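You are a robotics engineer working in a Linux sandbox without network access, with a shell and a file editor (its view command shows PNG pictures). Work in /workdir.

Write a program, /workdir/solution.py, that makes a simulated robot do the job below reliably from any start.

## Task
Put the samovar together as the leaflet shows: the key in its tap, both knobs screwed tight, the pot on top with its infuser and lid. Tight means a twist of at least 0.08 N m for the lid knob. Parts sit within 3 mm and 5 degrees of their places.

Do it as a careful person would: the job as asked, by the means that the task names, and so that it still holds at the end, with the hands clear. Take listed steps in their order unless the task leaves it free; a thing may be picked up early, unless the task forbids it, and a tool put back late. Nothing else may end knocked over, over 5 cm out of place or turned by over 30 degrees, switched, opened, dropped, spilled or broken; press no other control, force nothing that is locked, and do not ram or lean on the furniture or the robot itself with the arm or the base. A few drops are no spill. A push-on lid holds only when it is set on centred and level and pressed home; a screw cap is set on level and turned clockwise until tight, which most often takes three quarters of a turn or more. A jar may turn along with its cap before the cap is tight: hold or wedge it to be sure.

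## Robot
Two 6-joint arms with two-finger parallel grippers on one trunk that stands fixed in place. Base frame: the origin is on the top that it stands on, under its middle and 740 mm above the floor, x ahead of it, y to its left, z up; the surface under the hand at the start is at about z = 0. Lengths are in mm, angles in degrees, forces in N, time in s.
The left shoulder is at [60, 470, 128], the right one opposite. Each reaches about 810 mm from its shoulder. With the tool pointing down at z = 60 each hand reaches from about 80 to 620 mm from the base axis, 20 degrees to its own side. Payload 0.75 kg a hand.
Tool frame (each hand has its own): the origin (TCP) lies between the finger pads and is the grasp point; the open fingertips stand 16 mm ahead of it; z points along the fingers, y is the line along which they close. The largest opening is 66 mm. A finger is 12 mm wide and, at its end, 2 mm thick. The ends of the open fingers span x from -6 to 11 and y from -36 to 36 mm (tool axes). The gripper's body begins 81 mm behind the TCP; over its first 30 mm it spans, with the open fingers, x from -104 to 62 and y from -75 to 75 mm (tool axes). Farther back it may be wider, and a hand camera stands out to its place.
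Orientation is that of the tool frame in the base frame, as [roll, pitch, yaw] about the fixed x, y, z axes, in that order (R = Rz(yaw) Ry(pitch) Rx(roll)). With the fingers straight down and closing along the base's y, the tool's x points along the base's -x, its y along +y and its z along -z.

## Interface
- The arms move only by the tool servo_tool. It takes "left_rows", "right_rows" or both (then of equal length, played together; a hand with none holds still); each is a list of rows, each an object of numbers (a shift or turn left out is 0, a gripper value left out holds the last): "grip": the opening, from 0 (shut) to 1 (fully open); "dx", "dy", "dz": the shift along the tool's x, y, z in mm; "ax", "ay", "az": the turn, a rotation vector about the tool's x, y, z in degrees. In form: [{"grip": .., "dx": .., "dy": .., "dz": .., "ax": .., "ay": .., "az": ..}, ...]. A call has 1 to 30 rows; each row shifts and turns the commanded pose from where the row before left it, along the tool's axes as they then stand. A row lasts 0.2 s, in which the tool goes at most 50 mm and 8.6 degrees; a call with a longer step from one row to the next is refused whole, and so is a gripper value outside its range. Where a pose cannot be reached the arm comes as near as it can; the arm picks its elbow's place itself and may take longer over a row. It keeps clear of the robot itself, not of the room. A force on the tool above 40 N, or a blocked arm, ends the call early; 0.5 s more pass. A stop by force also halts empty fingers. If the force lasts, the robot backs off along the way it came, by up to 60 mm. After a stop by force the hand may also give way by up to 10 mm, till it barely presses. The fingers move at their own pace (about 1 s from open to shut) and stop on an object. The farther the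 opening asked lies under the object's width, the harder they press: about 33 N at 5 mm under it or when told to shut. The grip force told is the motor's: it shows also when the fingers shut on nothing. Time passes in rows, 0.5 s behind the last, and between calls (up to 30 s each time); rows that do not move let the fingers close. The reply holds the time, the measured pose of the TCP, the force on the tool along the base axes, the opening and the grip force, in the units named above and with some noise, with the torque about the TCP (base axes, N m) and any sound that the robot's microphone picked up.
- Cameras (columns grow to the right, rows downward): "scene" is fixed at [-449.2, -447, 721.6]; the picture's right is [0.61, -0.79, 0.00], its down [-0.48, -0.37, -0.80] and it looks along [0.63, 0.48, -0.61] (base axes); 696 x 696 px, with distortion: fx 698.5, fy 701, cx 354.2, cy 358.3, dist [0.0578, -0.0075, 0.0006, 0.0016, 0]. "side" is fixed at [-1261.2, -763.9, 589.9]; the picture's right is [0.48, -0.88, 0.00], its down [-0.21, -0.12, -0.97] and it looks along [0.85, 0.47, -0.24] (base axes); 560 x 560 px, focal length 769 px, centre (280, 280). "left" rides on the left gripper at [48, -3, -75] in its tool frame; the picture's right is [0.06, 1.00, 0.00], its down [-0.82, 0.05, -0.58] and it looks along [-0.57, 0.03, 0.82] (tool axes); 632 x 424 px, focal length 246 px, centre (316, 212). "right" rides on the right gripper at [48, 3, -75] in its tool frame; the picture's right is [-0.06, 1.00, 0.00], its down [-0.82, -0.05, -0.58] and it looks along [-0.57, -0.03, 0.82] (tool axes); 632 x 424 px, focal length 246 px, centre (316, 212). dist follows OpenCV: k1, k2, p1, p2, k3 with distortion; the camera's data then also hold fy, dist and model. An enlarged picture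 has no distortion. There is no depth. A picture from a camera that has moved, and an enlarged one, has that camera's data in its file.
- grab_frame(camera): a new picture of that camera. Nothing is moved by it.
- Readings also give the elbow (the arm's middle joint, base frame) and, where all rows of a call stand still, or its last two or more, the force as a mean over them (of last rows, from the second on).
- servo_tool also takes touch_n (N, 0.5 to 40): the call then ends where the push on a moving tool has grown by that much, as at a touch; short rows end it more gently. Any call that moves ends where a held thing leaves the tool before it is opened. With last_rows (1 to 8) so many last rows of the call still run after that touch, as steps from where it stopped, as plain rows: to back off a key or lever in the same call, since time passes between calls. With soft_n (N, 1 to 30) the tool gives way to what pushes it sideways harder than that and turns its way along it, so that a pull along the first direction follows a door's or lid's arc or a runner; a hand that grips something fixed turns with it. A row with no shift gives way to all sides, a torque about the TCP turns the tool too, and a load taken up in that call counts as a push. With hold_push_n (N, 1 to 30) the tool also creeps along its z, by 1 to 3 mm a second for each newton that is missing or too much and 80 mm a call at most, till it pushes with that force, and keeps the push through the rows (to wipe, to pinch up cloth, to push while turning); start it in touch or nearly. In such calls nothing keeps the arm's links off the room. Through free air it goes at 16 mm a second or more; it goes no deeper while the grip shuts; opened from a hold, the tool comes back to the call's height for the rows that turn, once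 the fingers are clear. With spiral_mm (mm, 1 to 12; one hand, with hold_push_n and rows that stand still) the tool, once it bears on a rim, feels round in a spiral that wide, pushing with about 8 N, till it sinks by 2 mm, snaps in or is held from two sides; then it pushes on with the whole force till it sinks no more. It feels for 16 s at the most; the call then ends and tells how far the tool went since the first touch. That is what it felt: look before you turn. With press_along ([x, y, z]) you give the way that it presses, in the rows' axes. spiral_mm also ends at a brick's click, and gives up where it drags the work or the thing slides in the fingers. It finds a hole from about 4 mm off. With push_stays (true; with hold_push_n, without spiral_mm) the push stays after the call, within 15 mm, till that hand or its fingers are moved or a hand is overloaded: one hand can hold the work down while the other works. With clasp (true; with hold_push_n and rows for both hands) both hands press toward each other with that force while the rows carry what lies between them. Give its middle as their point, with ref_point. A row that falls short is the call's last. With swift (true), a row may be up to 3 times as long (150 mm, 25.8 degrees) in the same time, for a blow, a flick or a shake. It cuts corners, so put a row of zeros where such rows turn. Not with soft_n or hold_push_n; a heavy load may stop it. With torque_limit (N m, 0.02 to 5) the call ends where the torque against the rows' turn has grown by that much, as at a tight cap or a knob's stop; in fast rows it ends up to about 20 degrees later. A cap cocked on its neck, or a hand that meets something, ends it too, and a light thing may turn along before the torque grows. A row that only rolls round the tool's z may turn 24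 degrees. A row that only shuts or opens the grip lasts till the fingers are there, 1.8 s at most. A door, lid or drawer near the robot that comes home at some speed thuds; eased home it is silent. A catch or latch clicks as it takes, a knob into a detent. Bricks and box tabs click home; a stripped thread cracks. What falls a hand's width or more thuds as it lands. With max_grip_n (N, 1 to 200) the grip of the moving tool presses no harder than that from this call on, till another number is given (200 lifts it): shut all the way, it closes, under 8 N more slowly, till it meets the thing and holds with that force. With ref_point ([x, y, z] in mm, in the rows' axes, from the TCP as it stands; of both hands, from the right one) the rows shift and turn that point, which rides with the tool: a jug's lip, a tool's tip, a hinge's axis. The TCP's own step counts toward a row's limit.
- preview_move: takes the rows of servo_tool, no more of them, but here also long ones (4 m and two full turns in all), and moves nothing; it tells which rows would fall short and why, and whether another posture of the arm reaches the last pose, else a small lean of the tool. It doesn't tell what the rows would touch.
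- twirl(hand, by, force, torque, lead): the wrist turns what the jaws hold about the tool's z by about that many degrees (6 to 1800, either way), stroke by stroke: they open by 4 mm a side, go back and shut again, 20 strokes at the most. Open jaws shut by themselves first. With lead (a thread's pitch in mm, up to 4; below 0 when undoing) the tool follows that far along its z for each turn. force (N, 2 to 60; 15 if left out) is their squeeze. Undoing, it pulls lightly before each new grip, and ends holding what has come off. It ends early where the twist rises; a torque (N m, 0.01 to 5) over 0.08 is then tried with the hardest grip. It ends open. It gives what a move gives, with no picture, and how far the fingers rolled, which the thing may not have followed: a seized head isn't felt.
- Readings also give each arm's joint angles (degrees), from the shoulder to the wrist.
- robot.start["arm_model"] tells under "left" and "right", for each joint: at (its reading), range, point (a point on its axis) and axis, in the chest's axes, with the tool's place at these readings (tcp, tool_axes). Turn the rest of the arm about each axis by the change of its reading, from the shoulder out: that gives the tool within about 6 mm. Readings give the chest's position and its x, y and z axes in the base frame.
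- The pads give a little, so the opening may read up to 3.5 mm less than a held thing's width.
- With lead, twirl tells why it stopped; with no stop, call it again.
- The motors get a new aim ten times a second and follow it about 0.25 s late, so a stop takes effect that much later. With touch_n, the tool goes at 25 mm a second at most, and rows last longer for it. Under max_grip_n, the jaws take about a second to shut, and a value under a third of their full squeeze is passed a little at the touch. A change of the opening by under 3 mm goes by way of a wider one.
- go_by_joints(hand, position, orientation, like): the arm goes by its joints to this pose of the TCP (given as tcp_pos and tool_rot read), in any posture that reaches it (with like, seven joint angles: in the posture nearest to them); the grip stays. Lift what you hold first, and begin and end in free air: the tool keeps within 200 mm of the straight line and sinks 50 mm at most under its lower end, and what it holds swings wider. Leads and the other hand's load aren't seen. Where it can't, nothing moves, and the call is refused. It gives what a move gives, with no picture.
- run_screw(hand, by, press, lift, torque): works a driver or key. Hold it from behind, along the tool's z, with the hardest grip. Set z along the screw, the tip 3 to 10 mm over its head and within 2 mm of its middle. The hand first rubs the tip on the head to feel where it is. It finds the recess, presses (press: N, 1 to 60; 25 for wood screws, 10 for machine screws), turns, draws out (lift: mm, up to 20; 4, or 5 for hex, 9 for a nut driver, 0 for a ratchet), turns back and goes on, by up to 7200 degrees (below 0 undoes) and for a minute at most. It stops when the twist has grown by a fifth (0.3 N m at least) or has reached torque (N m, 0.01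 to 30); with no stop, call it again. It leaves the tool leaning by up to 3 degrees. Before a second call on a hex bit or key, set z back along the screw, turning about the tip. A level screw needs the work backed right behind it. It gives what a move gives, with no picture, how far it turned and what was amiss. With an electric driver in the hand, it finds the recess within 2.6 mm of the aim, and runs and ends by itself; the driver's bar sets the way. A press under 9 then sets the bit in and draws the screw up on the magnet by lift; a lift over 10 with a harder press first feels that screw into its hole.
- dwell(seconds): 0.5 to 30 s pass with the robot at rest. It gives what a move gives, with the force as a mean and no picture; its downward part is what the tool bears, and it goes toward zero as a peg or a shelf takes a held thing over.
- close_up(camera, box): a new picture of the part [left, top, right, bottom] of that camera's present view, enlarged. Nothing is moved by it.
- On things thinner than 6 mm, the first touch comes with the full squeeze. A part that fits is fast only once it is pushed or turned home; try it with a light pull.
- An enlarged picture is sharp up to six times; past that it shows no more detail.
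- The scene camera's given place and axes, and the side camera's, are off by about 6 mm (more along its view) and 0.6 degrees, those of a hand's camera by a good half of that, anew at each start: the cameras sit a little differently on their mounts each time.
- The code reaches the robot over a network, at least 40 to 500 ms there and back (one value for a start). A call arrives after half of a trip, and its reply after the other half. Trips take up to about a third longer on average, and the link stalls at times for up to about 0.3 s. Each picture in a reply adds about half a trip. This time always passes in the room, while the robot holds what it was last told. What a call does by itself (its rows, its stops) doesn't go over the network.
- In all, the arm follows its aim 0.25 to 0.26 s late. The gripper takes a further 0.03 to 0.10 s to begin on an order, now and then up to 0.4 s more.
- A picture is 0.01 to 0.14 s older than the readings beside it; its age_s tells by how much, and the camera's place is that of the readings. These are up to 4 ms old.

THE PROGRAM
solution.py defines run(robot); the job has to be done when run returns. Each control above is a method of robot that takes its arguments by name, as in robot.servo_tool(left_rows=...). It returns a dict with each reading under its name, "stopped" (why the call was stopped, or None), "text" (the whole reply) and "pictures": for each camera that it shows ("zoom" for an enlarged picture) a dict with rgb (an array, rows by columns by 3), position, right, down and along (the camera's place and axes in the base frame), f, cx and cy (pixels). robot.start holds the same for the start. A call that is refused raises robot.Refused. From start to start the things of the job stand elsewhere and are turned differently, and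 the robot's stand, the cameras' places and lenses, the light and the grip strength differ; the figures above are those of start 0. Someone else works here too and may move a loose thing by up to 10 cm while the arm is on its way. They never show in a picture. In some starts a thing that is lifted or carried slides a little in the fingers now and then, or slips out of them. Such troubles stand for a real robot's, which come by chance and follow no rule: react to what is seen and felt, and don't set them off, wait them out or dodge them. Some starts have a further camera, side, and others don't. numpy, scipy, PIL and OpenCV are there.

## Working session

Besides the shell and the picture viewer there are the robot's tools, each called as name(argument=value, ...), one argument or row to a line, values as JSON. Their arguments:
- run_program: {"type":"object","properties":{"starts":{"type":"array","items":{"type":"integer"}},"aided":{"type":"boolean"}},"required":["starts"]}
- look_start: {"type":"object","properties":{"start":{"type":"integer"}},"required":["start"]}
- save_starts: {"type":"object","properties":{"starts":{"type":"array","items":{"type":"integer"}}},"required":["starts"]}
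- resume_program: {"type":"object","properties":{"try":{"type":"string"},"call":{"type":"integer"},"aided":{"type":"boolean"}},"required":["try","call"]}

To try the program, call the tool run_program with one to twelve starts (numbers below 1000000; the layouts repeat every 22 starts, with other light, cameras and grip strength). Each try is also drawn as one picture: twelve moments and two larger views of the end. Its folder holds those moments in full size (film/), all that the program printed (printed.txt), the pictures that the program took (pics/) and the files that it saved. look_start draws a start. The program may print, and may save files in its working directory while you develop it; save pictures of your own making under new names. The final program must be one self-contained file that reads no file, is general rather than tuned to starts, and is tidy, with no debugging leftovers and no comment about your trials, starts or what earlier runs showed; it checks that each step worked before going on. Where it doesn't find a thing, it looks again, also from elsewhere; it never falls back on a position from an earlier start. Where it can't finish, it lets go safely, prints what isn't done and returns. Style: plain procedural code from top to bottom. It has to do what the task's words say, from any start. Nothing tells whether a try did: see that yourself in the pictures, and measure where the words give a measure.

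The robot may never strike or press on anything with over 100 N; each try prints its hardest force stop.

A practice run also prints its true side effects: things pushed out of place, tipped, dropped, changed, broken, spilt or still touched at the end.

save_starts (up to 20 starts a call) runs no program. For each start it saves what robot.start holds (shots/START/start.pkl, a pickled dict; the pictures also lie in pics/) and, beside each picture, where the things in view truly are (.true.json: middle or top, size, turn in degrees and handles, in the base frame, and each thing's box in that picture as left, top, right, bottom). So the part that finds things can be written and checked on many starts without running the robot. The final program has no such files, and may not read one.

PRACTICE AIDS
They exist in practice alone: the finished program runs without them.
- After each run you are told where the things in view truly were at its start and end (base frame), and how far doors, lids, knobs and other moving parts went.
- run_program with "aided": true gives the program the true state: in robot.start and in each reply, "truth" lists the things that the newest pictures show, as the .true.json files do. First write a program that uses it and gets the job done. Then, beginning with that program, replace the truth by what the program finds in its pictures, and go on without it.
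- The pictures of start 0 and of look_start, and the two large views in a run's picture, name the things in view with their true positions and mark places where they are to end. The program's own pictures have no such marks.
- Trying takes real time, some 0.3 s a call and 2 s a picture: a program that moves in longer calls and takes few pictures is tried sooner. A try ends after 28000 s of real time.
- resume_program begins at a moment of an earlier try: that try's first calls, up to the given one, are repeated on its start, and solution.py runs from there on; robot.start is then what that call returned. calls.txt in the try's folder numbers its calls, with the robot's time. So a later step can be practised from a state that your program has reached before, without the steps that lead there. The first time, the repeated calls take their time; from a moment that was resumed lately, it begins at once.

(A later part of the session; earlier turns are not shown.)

```bash
cd /workdir; sed -n 1,370p p/7_job.py
```

```text
# ---------------------------------------------------------------- finding the parts

LOOSE = dict(left=('lid', 'key', 'left knob', 'right knob'), right=('pot', 'crown', 'pot lid', 'infuser'))
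# Points on the left side of the table that are looked at in turn; those on the right mirror them.
SURVEY = [(170, 255), (75, 295), (70, 200), (250, 210), (190, 350), (140, 130), (300, 320), (300, 130), (0, 300),
          (120, 20), (10, 140), (400, 170), (400, 320), (390, 20)]


def lose_moved(cell, hand, name=None):
    """Gives up the loose parts in view, but for this one, that no longer stand where they were; True if any."""
    near = [other for other in LOOSE[hand] if other != name and cell['parent'].get(other, 'unknown') is None
            and share_visible(cell, hand, other) > 0.6]
    picture = photo(cell, hand) if near else None
    gone = [other for other in near
            if match_part(cell, hand, picture, other)[0] < GOOD_FIT and not look(cell, hand, other)]
    for other in gone:
        lose(cell, other)
    return bool(gone)


def seen_from_aside(cell, hand, name):
    """Checks from a second side a part that has been found anew; if it is not there, the hand goes back."""
    back, expected = where(cell, hand), where(cell, name)
    goal = vantage(cell, hand, moved(expected, middle_of(name)[0]), 190, (35, 25, 45, 0, -10))
    if goal is not None:
        travel(cell, hand, goal)
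        if look(cell, hand, name) is False:
            forget(cell, name)
            if not confirm(cell, hand, name, expected):
                travel(cell, hand, back)
    return name in cell['pose']


def spot(cell, hand, names):
    """Searches the present view for those of the parts that are not known."""
    squares = [(x, y) for x in range(-60, 521, 40) for y in range(-480, 481, 40)]
    for name in names:
        if name not in cell['pose']:
            poses = likely_poses(cell, hand, photo(cell, hand), name, squares)
            for guess in three_apart(poses, lambda T: moved(T, middle_of(name)[0])[:2], 15):
                if confirm(cell, hand, name, guess) and (name not in cell['lost'] or seen_from_aside(cell, hand, name)):
                    break


def survey(cell, hand, names):
    """Looks at place after place on the hand's side till these parts are found, first where they were lost."""
    hints = [place for name, place in cell['lost'].items() if name in names and name not in cell['pose']]
    for x, y in hints + [(x, y * SIDE[hand]) for x, y in SURVEY]:
        if all(name in cell['pose'] for name in names) and cell[hand]['measured']:
            return
        park(cell, OTHER[hand])
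        goal = vantage(cell, hand, (x, y, 0), 250, (10, 0, 20, -10, 30))
        if goal is not None:
            travel(cell, hand, goal)
            cell[hand]['measured'] = cell[hand]['measured'] or look_at_fingers(cell, hand)
            if cell['lost']:
                lose_moved(cell, hand)
            spot(cell, hand, names)


def find_part(cell, name):
    """Searches the side of the table where a part belongs or was lost and, if need be, the other one."""
    own = 'left' if name in LOOSE['left'] else 'right'
    first = own if name not in cell['lost'] or cell['lost'][name][1] * SIDE[own] > 0 else OTHER[own]
    for hand in (first, OTHER[first]):
        survey(cell, hand, LOOSE[hand] + (name,) * (hand != own))
        if name in cell['pose']:
            return
    raise RuntimeError('it was not found')


def find_body(cell, hands):
    """Finds the samovar and its tap from above."""
    for x, y in ((250, 10), (200, 60), (300, -60), (200, -60), (300, 60)):
        for hand in hands:
            park(cell, OTHER[hand])
            goal = vantage(cell, hand, (x, y, 150), 290, (25, 35, 45))
            if goal is None:
                continue
            travel(cell, hand, goal)
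            spot(cell, hand, ['body'])
            if 'body' in cell['pose']:
                if 'tap' not in cell['pose']:
                    set_thing(cell, 'tap', 'body', pose(PARTS['tap']['seat']), spread(0.4, 0.7, 0.7, 0.2, 0.2, 0.2))
                if look(cell, hand, 'tap'):
                    return
                forget(cell, 'body')
    raise RuntimeError('the samovar was not found')


def measure_body(cell, hands):
    """Finds the samovar and looks at it from several sides, which also shows the errors of the arms' readings."""
    find_body(cell, hands)
    for hand in hands:
        park(cell, OTHER[hand])
        for bearing in (-30, 30):
            goal = vantage(cell, hand, moved(where(cell, 'body'), (0, -20, 120)), 250, (30, 40, 50), bearing)
            if goal is not None:
                travel(cell, hand, goal)
                for name in ('body', 'tap'):
                    look(cell, hand, name)


# ---------------------------------------------------------------- gripping

FEASIBLE = -8  # the least merit of a grip that is tried


def nearer_hand(cell, name):
    return min(HANDS, key=lambda hand: np.linalg.norm(where(cell, name)[:3, 3] - cell[hand]['shoulder']))


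def width_at(name, grip):
    """How wide a part is between the fingers at a grip: the tool's pose in the part's frame."""
    height = moved(grip, PARTS[name]['pad'])[2]
    return min(PARTS[name]['pinches'], key=lambda pinch: abs(pinch[0][2] - height))[1]


def open_gap(name, width):
    return min(width + (9 if 'knob' in name else 14), FULL_GAP)


def grip_merit(cell, hand, name, T, grip, rise, cylinders):
    """How well a grip suits a part at T, going straight up and backing off: clear of things, easy for the joints."""
    fingers, own = finger_points(open_gap(name, width_at(name, grip))), np.array(bulk_at(name, T))
    margin, space, awkward = 25, 18, 0
    for tool in (T @ grip, pose((0, 0, rise)) @ T @ grip, T @ grip @ pose((0, 0, -55))):
        joints = joints_for(cell, hand, tool)
        margin = min(margin, ease(cell, hand, joints))
        if margin < 0:
            return -np.inf
        off_table = moved(inv(tool), np.maximum(moved(tool, fingers), (-np.inf, -np.inf, 20)))
        space = min(space, room(cell, hand, joints, off_table, cylinders), room_round(moved(tool, HAND_POINTS), own))
        awkward = max(awkward, abs(joints[3]) / 12 + abs(joints[5]) / 60)
    return margin / 2.5 + space - 10 * max(4 - space, 0) - awkward


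def grips_round(name, point, tilt):
    """The grips with one tilt all round a part's axis; a rim can be pinched on either side of the hand."""
    azimuths = (90, 270) if name == 'key' else range(0, 360, 15)
    return [[pose(turn=(0, 0, a)) @ pointing(p, 0, tilt) @ pose(np.negative(PARTS[name]['pad'])) for a in azimuths]
            for p in {point, (point[0], -point[1], point[2])}]


def times_failed(cell, tool):
    return sum(np.linalg.norm(between(tool, other)) < 9 for other in cell['failed'])


def plan_grip(cell, hand, name):
    """The grip that suits both the part's place and its seat best, if any; near the shoulder it leans inward."""
    part, here, seat = PARTS[name], where(cell, name), seat_of(cell, name)
    cylinders = obstacles(cell, hand, [name])
    wished = np.interp(np.hypot(*(here[:2, 3] - cell[hand]['shoulder'][:2])), (123, 150), (-40, 0))
    best, best_merit = None, -30
    for tilt in part['tilts']:
        for grips in grips_round(name, part['grip'], tilt):
            picks, places = [[grip_merit(cell, hand, name, T, grip, rise, cylinders) for grip in grips]
                             for T, rise in ((here, 45), (seat, part['entry'] + 25))]
            for grip, pick, place in zip(grips, picks, places):
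                place = place if part['symmetry'] == 360 else max(places)
                merit = min(pick, place) + 0.3 * (pick + place) - 15 * times_failed(cell, here @ grip)
                merit -= max(tilt - wished, 2 * (wished - tilt)) / (3 if wished else 6)
                if merit > best_merit and place > 0:
                    best, best_merit = grip, merit
    return best


def plan_pinch(cell, hand, name):
    """A grip on a fallen part from which the hand can seat it or stand it up, or else at least move it."""
    here, cylinders = where(cell, name), obstacles(cell, hand, [name])
    floor, options = moved(here, corners_of(name))[:, 2].min(), []
    for point, width, tilts in PARTS[name]['pinches']:
        for tilt in {*tilts, *np.negative(tilts)}:
            for grip in sum(grips_round(name, point, tilt), []):
                tool = here @ grip
                if tool[2, 2] < -0.5 and abs(tool[2, 1]) < (0.2 if width > 10 else 0.4):
                    back = max(floor + 1.5 - moved(tool, finger_points(width))[:, 2].min(), 0) / -tool[2, 2]
                    grip = grip @ pose((0, 0, -back))
                    merit = grip_merit(cell, hand, name, here, grip, 45, cylinders)
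                    if merit > FEASIBLE and back < 6:
                        options.append((max(abs(tilt), 40) + back + 15 * times_failed(cell, here @ grip) - merit, grip))
    grips = [grip for _, grip in sorted(options, key=lambda option: option[0])]
    for grip in grips[:12]:
        if plan_turn(cell, hand, name, grip) is not None or plan_rest(cell, hand, name, grip, [0]) is not None:
            return grip
    return grips[0] if grips else None


def plan_turn(cell, hand, name, grip):
    """Of the headings that a part may have on its seat, the one that suits the hand best, if any does."""
    part, cylinders = PARTS[name], obstacles(cell, hand, [name])
    seat = pose((0, 0, release_height(name, grip))) @ seat_of(cell, name)
    if width_at(name, grip) != part['pinches'][0][1] or lean(grip) < 117:
        return None
    turns = [pose(turn=(0, 0, angle)) for angle in range(0, 360, part['symmetry'] or 10)]
    merits = [grip_merit(cell, hand, name, seat @ turn, grip, part['entry'] + 25, cylinders) for turn in turns]
    return turns[np.argmax(merits)] if max(merits) > FEASIBLE else None


def holds(cell, hand):
    return abs(cell[hand]['gap'] - cell['width'] + 1) < min(3.5, cell['width'] / 2)


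def must_see(cell, hand, name):
    """Measures a part again; a loose one that is not seen as expected may lie otherwise, or have gone."""
    if look(cell, hand, name) is False:
        if cell['parent'][name] is None:
            expected = where(cell, name)
            lose(cell, name)
            confirm(cell, hand, name, expected)
        raise RuntimeError('it is no longer where it was')


def take_hold(cell, hand, name, grip):
    """Closes in on a part, looking at it on the way, and shuts the fingers on it."""
    tool = pose()
    cell.update(width=width_at(name, grip), share=0.8, mishaps=0)
    park(cell, OTHER[hand])
    cell['failed'].append(where(cell, name) @ grip)
    travel(cell, hand, where(cell, name) @ grip @ pose((0, 0, -55)))
    set_gap(cell, hand, open_gap(name, cell['width']))
    must_see(cell, hand, name)
    if cell['parent'][name] is None and lose_moved(cell, hand, name):
        raise RuntimeError('things beside it have been moved')
    settle(cell, hand, where(cell, name) @ grip @ pose((0, 0, -45)), tool, 2, 10)
    cell['task'] = hand, name
    glide(cell, hand, where(cell, name) @ grip @ pose((0, 0, -22)))
    must_see(cell, hand, name)
    settle(cell, hand, where(cell, name) @ grip @ pose((0, 0, -18)), tool, 1.2, 6)
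    glide(cell, hand, where(cell, name) @ grip @ pose((0, 0, -3)), 5)
    settle(cell, hand, where(cell, name) @ grip, tool, 0.7, 0.9)
    if np.linalg.norm(between(where(cell, hand), where(cell, name) @ grip)[:3]) > 5:
        raise RuntimeError('the fingers did not get to it')
    set_gap(cell, hand, 0)
    if not holds(cell, hand):
        raise RuntimeError('the grip missed')
    cell['failed'].pop()


def choose_grip(cell, name):
    """The hand and the grip for a part: the nearer hand if it can get at it."""
    plan = plan_pinch if lean(where(cell, name)) > FALLEN else plan_grip
    for hand in (nearer_hand(cell, name), OTHER[nearer_hand(cell, name)]):
        park(cell, OTHER[hand])
        grip = plan(cell, hand, name)
        if grip is not None:
            return hand, grip
    if cell['parent'][name] is None:
        lose(cell, name)
    raise RuntimeError('no grip is in reach')


def pick_up(cell, name):
    """Finds a part, grips it, lifts it, away from the shoulder if near it, and measures it in the fingers."""
    find_part(cell, name)
    hand, grip = choose_grip(cell, name)
    take_hold(cell, hand, name, grip)
    here = where(cell, name)
    if cell['parent'][name] is None:
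        floor = moved(here, corners_of(name))[:, 2].min()
        cell['emptied'].append((PARTS[name]['size'], (*moved(here, middle_of(name)[0])[:2], floor)))
        if in_holder(cell, name):
            set_thing(cell, 'holder', None, here, spread(1, 1, 0.3, 0, 0, 0))
    hand_over(cell, name, hand, held_doubt(name, 1))
    outward = (where(cell, hand)[:3, 3] - cell[hand]['shoulder']) * (1, 1, 0)
    lift = unit(outward) * max(135 - np.linalg.norm(outward), 0) + (0, 0, 45)
    glide(cell, hand, pose(lift) @ where(cell, hand), 6)
    loosen(cell, hand, spread(0.02, 0.2, 0.2, 0.1, 0.2, 0.1))
    must_hold(cell, hand, name)


def must_hold(cell, hand, name):
    if not holds(cell, hand) or not measure_load(cell, hand, name):
        raise RuntimeError('it is not seen in the hand')


# ---------------------------------------------------------------- setting down

def seat_of(cell, name):
    """A part's place on its support: upright, with the samovar's heading, and as near its axis as may be."""
    part, body = PARTS[name], where(cell, 'body')
    place = moved(where(cell, part['support']), part['seat'])
    inward = (body[:3, 3] - place) * (1, 1, 0)
    return pose(place + unit(inward) * min(np.linalg.norm(inward), part.get('play', 0) / 2), (0, 0, heading(body)))


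def release_height(name, grip):
    """How far over its seat a part is let go: where the thread begins, or where the fingertips meet the pot."""
    if name == 'infuser':
        tips = moved(grip, [(x, 0, 16) for x in (-1.4, 8.2)])
        return max(PARTS[name]['entry'] - tips[:, 2].min(), 0)
    return THREAD * ('knob' in name)


def lower(cell, hand, point, seat):
    """Lowers a frame of the load along a seat's axis till the load rests; returns its height over the seat."""
    heights, pushes = [], []
    for _ in range(70):
        miss = between(where(cell, hand) @ point, seat)
        heights.append(-miss[2])
        pushes.append(cell['reply'].get(hand + '_mean force', cell['reply'][hand + '_ft_force'])[2])
        stalled = sum(height - heights[-1] < 1.2 for height in heights[:-1])
        push = pushes[-1] - max(np.median(pushes), 2)
        if heights[-1] < -1.5 or stalled > (2 if heights[-1] < 1.5 else 4 if push > 0 else 8) or (stalled and push > 5):
            break
        miss *= 0.6
        miss[2] = -2
        steer(cell, hand, miss, point)
    return heights[-1]


def measure_over_seat(cell, hand, name):
    """Measures a held part and what bears it from both hands; returns how far that shifted the one on the other."""
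    support = PARTS[name]['support']
    before, seen = relative(cell, support, name)[0], []
    must_hold(cell, hand, name)
    for eye, enough in ((OTHER[hand], 0.4), (hand, 0.3)):
        if 'support' in PARTS[support] and 'knob' not in name:
            seen.append(look(cell, eye, PARTS[support]['support'], 0.4))
        seen.append(look(cell, eye, support, enough))
    if False in seen and True not in seen:
        forget(cell, 'body')
        raise RuntimeError('the samovar is no longer where it was')
    look(cell, OTHER[hand], name, 0.45)
    return np.hypot(*between(before, relative(cell, support, name)[0])[:2])


def is_on_stud(cell, hand, name):
    """Whether a knob that has come to rest in the hand is seen on its stud, not beside it."""
    loosen(cell, hand, PLAY / 8)
    measure_over_seat(cell, hand, name)
    return np.hypot(*between(seat_of(cell, name), where(cell, name))[:2]) < 3 and lean(where(cell, name)) < 8


def bring_home(cell, hand, name, turn):
    """Carries the held part over its seat and lowers it till it rests there."""
    entry = PARTS[name]['entry']

    def seat(up):
        return pose((0, 0, up)) @ seat_of(cell, name) @ turn

    travel(cell, hand, seat(entry + 25) @ inv(cell['pose'][name]))
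    for _ in range(3):
        measure_over_seat(cell, hand, name)
        settle(cell, hand, seat(entry + 18), cell['pose'][name], 2, 8)
        glide(cell, hand, seat(entry + 7) @ inv(cell['pose'][name]), 4)
        for _ in range(3):
            surprise = measure_over_seat(cell, hand, name)
            settle(cell, hand, seat(entry + 5), cell['pose'][name], 0.6, 2.5)
            if surprise < 1.5:
                break
        height = lower(cell, hand, cell['pose'][name], seat(release_height(name, inv(cell['pose'][name]))))
        loosen(cell, 'body', spread(0.5, 0.5, 0, 0, 0, 0.2))
        if height < (5 if entry > 15 else 2.5) and ('knob' not in name or is_on_stud(cell, hand, name)):
            return
        glide(cell, hand, seat(entry + 20) @ inv(cell['pose'][name]), 4)
        loosen(cell, hand, PLAY / 4)
    raise RuntimeError('it did not go into its place')


def let_go(cell, hand, name):
    set_gap(cell, hand, open_gap(name, cell['width']))
    glide(cell, hand, where(cell, hand) @ pose((0, 0, -55)), 6)
    cell['task'] = None


def ways_down(cell, name, grip, tilt):
    """Poses for a part with this tilt between the fingers: where parts as large have been, or in its holder."""
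    part, corners = PARTS[name], corners_of(name)
    turns = [pose(turn=(0, 0, a)) @ pose(turn=tilt * unit(grip[:3, 1] * (1, 1, 0))) for a in range(0, 360, 15)]
```

```bash
cd /workdir; sed -n 371,720p p/7_job.py
```

```text
    if name == 'key' and tilt == 0 and 'holder' in cell['pose']:
        return [pose(where(cell, 'holder')[:3, 3]) @ turn for turn in turns]
    if abs(tilt) > part['rights'] and min(abs(abs(tilt) - np.abs(part['lies']))) > 12:
        return []
    return [resting(name, turn, spot, corners) for size, spot in cell['emptied'] if size >= part['size']
            for turn in turns if (turn @ grip)[2, 2] < -0.4]


def plan_rest(cell, hand, name, grip, tilts):
    """A free pose on the table for a part, with the first of the tilts that the hand can give it, if any."""
    part, corners = PARTS[name], corners_of(name)[::5]
    for tilt in tilts:
        cylinders = obstacles(cell, hand, [name] + ['holder'] * (name == 'key' and tilt == 0))
        best, best_merit = None, -np.inf
        for T in ways_down(cell, name, grip, tilt):
            merit = grip_merit(cell, hand, name, T, grip, 45, cylinders)
            if merit > FEASIBLE and room_round(moved(T, corners) + (0, 0, 20), cylinders) > 10:
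                if abs(tilt) > max(part['rights'], FALLEN):
                    for turn, slant in ((0, 40), (180, -30)):
                        tool = pointing(moved(T, part['grip']), np.degrees(np.arctan2(*-T[1::-1, 2])) + turn, slant)
                        merit += max(grip_merit(cell, hand, name, T, inv(T) @ tool, 45, cylinders), -30)
                if merit > best_merit:
                    best, best_merit = T, merit
        if best is not None:
            return best


def set_down(cell, hand, name):
    """Puts the held part on the table, to be found and gripped anew."""
    park(cell, OTHER[hand])
    rest = plan_rest(cell, hand, name, inv(cell['pose'][name]), sorted(range(-175, 181, 5), key=abs))
    if rest is None:
        raise RuntimeError('there is no place to put it down')
    level = inv(rest) @ pose(rest[:3, 3])
    travel(cell, hand, pose((0, 0, 40)) @ rest @ inv(cell['pose'][name]))
    measure_load(cell, hand, name)
    if name == 'key' and lean(rest) < FALLEN and look(cell, hand, 'holder'):
        rest[:3, 3] = where(cell, 'holder')[:3, 3]
    settle(cell, hand, pose(rest[:3, 3] + (0, 0, 28)), cell['pose'][name] @ level, 0.8, 5)
    lower(cell, hand, cell['pose'][name] @ level, pose(rest[:3, 3] - (0, 0, 4)))
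    lose(cell, name)
    let_go(cell, hand, name)


def watch(cell, hand, name, seat):
    """Brings the other hand to where its camera sees the part go onto its seat."""
    other = OTHER[hand]
    points = moved(seat @ inv(cell['pose'][name]), np.r_[HAND_POINTS[::3], [(0, 0, 0)]])
    keep_off = [(x, y, 45, z - 40, z + 110) for x, y, z in points] + bulk_at(name, pose((0, 0, 30)) @ seat)
    goal = vantage(cell, other, moved(seat, (0, 0, 15 + PARTS[name]['entry'])), 170 + PARTS[name]['size'],
                   (65, 55, 75, 45, 35), 0, keep_off)
    if goal is not None:
        travel(cell, other, goal)


def is_seated(cell, hand, name, rise):
    """Measures where a part has come to rest on its support, and tells whether that is this far over its seat."""
    part = PARTS[name]
    place = inv(where(cell, part['support'])) @ pose((0, 0, rise)) @ seat_of(cell, name)
    place = pose(place[:3, 3], (0, 0, heading(place) if part['symmetry'] else 0))
    set_thing(cell, name, part['support'], place, spread(2, 2, 2, 2, 2, 3 if part['symmetry'] else 0.01))
    loosen(cell, hand, PLAY / 4)
    for eye in (hand, OTHER[hand]):
        look(cell, eye, part['support'], 0.4)
    if not any([look(cell, eye, name) for eye in (hand, OTHER[hand])]):
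        loosen(cell, name, spread(3, 3, 6, 8, 8, 8 if part['symmetry'] else 0))
        if not any([look(cell, eye, name) for eye in (hand, OTHER[hand])]):
            return None
    off = between(place, cell['pose'][name])
    return bool(np.linalg.norm(off[:3]) < 3 and np.linalg.norm(off[3:]) < 4.5)


def look_again(cell, name, rise):
    """Checks from another side a part that was left on its support; one that is not seen there is lost."""
    hand = nearer_hand(cell, name)
    goal = vantage(cell, hand, moved(seat_of(cell, name), (0, 0, 20)), 190, (45, 35, 55, 25))
    if goal is not None:
        travel(cell, hand, goal)
    seated = is_seated(cell, hand, name, rise)
    if seated is None:
        lose(cell, name)
    return seated


def get_in_hand(cell, name):
    """Grips a part, setting it down and gripping anew till the grip suits its seat. Returns the hand and the turn."""
    for _ in range(5):
        if cell['parent'].get(name) not in HANDS:
            pick_up(cell, name)
        hand = cell['parent'][name]
        turn = plan_turn(cell, hand, name, inv(cell['pose'][name]))
        if turn is not None:
            return hand, turn
        set_down(cell, hand, name)
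    raise RuntimeError('no grip suits its place')


def fit_part(cell, name):
    """Takes a part from where it is to its seat."""
    rise = THREAD * ('knob' in name)
    if cell['parent'].get(name) == PARTS[name]['support'] and look_again(cell, name, rise):
        return
    hand, turn = get_in_hand(cell, name)
    watch(cell, hand, name, seat_of(cell, name) @ turn)
    bring_home(cell, hand, name, turn)
    hand_over(cell, name, PARTS[name]['support'], np.zeros((6, 6)))
    let_go(cell, hand, name)
    if not is_seated(cell, hand, name, rise):
        raise RuntimeError('it is not seen to sit right')


# ---------------------------------------------------------------- keeping the parts in line

SHIFT = spread(1.2, 1.2, 0.05, 0.05, 0.05, 2)  # of a part that slides on its seat


def measure_all(cell, hand, carrier):
    """Measures a part and all that it carries; returns those that are seen."""
    return [name for name in parts_known(cell) if rides_on(cell, name, carrier) and look(cell, hand, name, 0.35)]


def face_samovar(cell, hand):
    """Goes to where the camera sees the whole samovar and measures its parts; returns those that are seen."""
    goal = vantage(cell, hand, moved(where(cell, 'body'), (0, -10, 160)), 290, (35, 45, 25))
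    if goal is not None:
        travel(cell, hand, goal)
    loosen(cell, hand, PLAY)
    return measure_all(cell, hand, 'body')


def look_over(cell, name, hands):
    """Measures how the parts, level on their seats, have shifted and turned; True if this part is seen."""
    loosen(cell, 'body', spread(2, 2, 0, 0, 0, 2))
    for other, part in PARTS.items():
        if 'play' in part and rides_on(cell, other, 'body'):
            set_thing(cell, other, part['support'], pose(part['seat'], (0, 0, heading(cell['pose'][other]))),
                      spread(part['play'], part['play'], 0.3, 0.1, 0.1, 5 if part['symmetry'] else 0.01))
    return any([name in face_samovar(cell, hand) for hand in hands])


def out_of_line(cell, name):
    """The twist that would bring a seated part to the samovar's axis and heading."""
    T, body = where(cell, name), where(cell, 'body')
    turn = heading(inv(T) @ body) if PARTS[name]['symmetry'] else 0
    return np.r_[between(T, pose((*body[:2, 3], T[2, 3])))[:2], 0, 0, 0, turn]


def nudge(cell, name):
    """Grips a seated part and slides it into line while the other hand watches."""
    hand, grip = choose_grip(cell, name)
    take_hold(cell, hand, name, grip)
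    loosen(cell, name, SHIFT)
    face_samovar(cell, OTHER[hand])
    for _ in range(6):
        miss = out_of_line(cell, name)
        if np.hypot(*miss[:2]) < 0.6 and abs(miss[5]) < 0.8:
            break
        point, goal = inv(where(cell, hand)) @ where(cell, name), twisted(where(cell, name), 0.8 * miss)
        for _ in range(2):
            steer(cell, hand, 0.8 * between(where(cell, hand) @ point, goal), point)
        slid = between(where(cell, name), where(cell, hand) @ point) * (1, 1, 0, 0, 0, 1)
        cell['pose'][name] = twisted(cell['pose'][name], slid)
        loosen(cell, name, SHIFT)
        if not measure_all(cell, OTHER[hand], name):
            break
    let_go(cell, hand, name)
    is_seated(cell, hand, name, 0)


def square(cell, name):
    """Brings a part that the work has shifted or turned back in line, asking less with each try."""
    for slack in (1, 1.3, 1.6, 1.9):
        level = cell['parent'].get(name) == PARTS[name]['support'] and lean(where(cell, name)) < 3.5
        if not level or not look_over(cell, name, HANDS):
            fit_part(cell, name)
            continue
        miss = out_of_line(cell, name) / slack
        if np.hypot(*miss[:2]) < PARTS[name]['within'] and abs(miss[5]) < 2.2:
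            return
        nudge(cell, name)
    raise RuntimeError('it does not stay in line with the samovar')


# ---------------------------------------------------------------- screwing the knobs on

TIGHT = 0.145  # N m beyond the friction of a free turn; the task asks for 0.08
ROLL = np.eye(6)[5]


def twist_felt(cell, hand):
    return -np.dot(cell['reply'][hand + '_wrist_torque'], read_tool(cell['reply'], hand)[:3, 2])


def roll_on(cell, hand, pace, free):
    """Rolls the wrist clockwise to its limit, degree by degree where the twist rises; True once the knob is tight."""
    arm, careful, felt = cell[hand], 0, [0, 0]
    posture = arm_joints(arm, arm['command']) * (1 - ROLL)
    while arm['joints'][5] < HIGHEST[5] - 8 or (careful and arm['joints'][5] < HIGHEST[5]):
        roll = arm_joints(arm, arm['command'])[5]
        if careful:
            drive(cell, hand, [posture + (roll + 1) * ROLL] * 2)
            careful -= 1
            felt.append(twist_felt(cell, hand))
            if np.mean(felt[-3:]) > np.median(free) + TIGHT:
                return True
        else:
            angles = np.minimum(np.arange(roll + pace, HIGHEST[5] - 3 + pace, pace)[:29], HIGHEST[5] - 3)
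            rows = [posture + angle * ROLL for angle in (*angles, angles[-1])]
            if drive(cell, hand, rows, torque_limit=0.07) or twist_felt(cell, hand) > np.median(free) + 0.08:
                careful = 25
            else:
                free.append(twist_felt(cell, hand))
    return False


def bear_down(cell, hand, depth):
    """Commands the tool to this depth under where it is, which makes the soft arm press."""
    arm = cell[hand]
    lowered = pose((0, 0, read_tool(cell['reply'], hand)[2, 3] - depth - arm['command'][2, 3])) @ arm['command']
    drive(cell, hand, [np.r_[arm_joints(arm, lowered)[:5], arm['joints'][5]]] * 3)


def turn_stroke(cell, hand, pace, free):
    """One stroke of the wrist, pressing down so that the lid stays put; True once the knob is tight."""
    bear_down(cell, hand, 9)
    tight = roll_on(cell, hand, pace, free)
    bear_down(cell, hand, -2)
    return tight


def over_knob(cell, hand, name):
    """The upright tool pose on a knob with the wrist wound back as far as it goes."""
    grip = pointing(KNOB['grip'], 0, 0) @ pose((0, 0, -11))
    tools = [pose(where(cell, name)[:3, 3], (0, 0, turn)) @ grip for turn in range(0, 360, 5)]
    return min(tools, key=lambda tool: (joints_for(cell, hand, tool)[5] - LOWEST[5] - 4) % 360)


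def grip_again(cell, hand, name):
    """Opens, winds the wrist back, measures the knob and shuts on it again."""
    arm = cell[hand]
    set_gap(cell, hand, open_gap(name, cell['width']))
    joints = arm_joints(arm, arm['command'])
    wound = np.r_[joints[:5], joints_for(cell, hand, over_knob(cell, hand, name))[5]]
    drive(cell, hand, [*np.linspace(joints, wound, int(abs(wound - joints)[5] / 8) + 3), wound, wound])
    loosen(cell, hand, PLAY)
    loosen(cell, 'lid', SHIFT / 6)
    loosen(cell, name, spread(0, 0, 0.7, 0, 0, 0))
    must_see(cell, hand, name)
    look(cell, hand, 'lid', 0.2)
    settle(cell, hand, over_knob(cell, hand, name), pose(), 1, 1.2)
    set_gap(cell, hand, 0)
    if not holds(cell, hand):
        raise RuntimeError('the grip missed')


def screw_tight(cell, name):
    """Screws a knob that stands on its stud down, stroke by stroke, more slowly as it nears the lid."""
    if cell['parent'].get(name) != 'lid':
        fit_part(cell, name)
    hand, free = nearer_hand(cell, name), [0.04]
    set_thing(cell, name, 'lid', pose((0, 0, THREAD / 2)) @ pose(PARTS[name]['seat']), spread(0.3, 0.3, 2, 1, 1, 0.01))
    take_hold(cell, hand, name, inv(where(cell, name)) @ over_knob(cell, hand, name))
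    for pace in (8, 8, 8, 5, 3, 3, 3, 3):
        if turn_stroke(cell, hand, pace, free):
            let_go(cell, hand, name)
            look_over(cell, 'lid', [hand])
            if not is_seated(cell, hand, name, 0):
                raise RuntimeError('it is not seen to sit right')
            return
        grip_again(cell, hand, name)
    raise RuntimeError('it does not get tight')


# ---------------------------------------------------------------- the job

STEPS = [(fit_part, 'key'), (fit_part, 'lid'), (fit_part, 'left knob'), (screw_tight, 'left knob'),
         (fit_part, 'right knob'), (screw_tight, 'right knob'), (square, 'lid'), (fit_part, 'crown'),
         (fit_part, 'pot'), (fit_part, 'infuser'), (square, 'pot'), (fit_part, 'pot lid'), (square, 'pot lid')]


def recover(cell):
    """After a mishap: goes on once with a part that is still seen in the hand, else puts it down or lets go."""
    if cell['task'] is None:
        return
    hand, name = cell['task']
    loosen(cell, hand, PLAY)
    if cell['parent'].get(name) == hand:
        set_gap(cell, hand, 0)
        if holds(cell, hand):
            cell['mishaps'] += 1
            if not measure_load(cell, hand, name) or cell['mishaps'] > 1:
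                set_down(cell, hand, name)
            return
        if 'body' in cell['pose'] and np.hypot(*between(seat_of(cell, name), where(cell, name))[:2]) < 30:
            hand_over(cell, name, PARTS[name]['support'], np.zeros((6, 6)))
        else:
            lose(cell, name)
    let_go(cell, hand, name)


def prepare(cell):
    """Finds whatever is not known: the parts on both sides, and the samovar."""
    for hand in HANDS:
        if not cell[hand]['measured']:
            park(cell, hand)
            survey(cell, hand, LOOSE[hand])
    if 'body' not in cell['pose']:
        measure_body(cell, [hand for hand in HANDS if not len(held_points(cell, hand))])


def attempt(cell, step, name, tries):
    """Does a step, recovering from its mishaps; True if it is done."""
    for _ in range(tries):
        try:
            recover(cell)
            step(cell, name)
            return True
        except Exception as trouble:
            print(f'{name}: {trouble}')
    return False


def withdraw(cell, hand):
    """Puts down whatever the hand holds and takes it out of the way."""
    for name in parts_known(cell):
        if cell['parent'][name] == hand:
            set_down(cell, hand, name)
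    park(cell, hand)


def run(robot):
    cell, to_do = new_cell(robot), list(STEPS)

    def next_step(cell, name):
        prepare(cell)
        to_do[0][0](cell, name)

    while to_do and attempt(cell, next_step, to_do[0][1], 8):
        del to_do[0]
    for hand in HANDS:
        attempt(cell, withdraw, hand, 3)
    if to_do:
        print('Not done:', ', '.join(dict.fromkeys(name for _, name in to_do)))
    else:
        print('The samovar is put together.')
```

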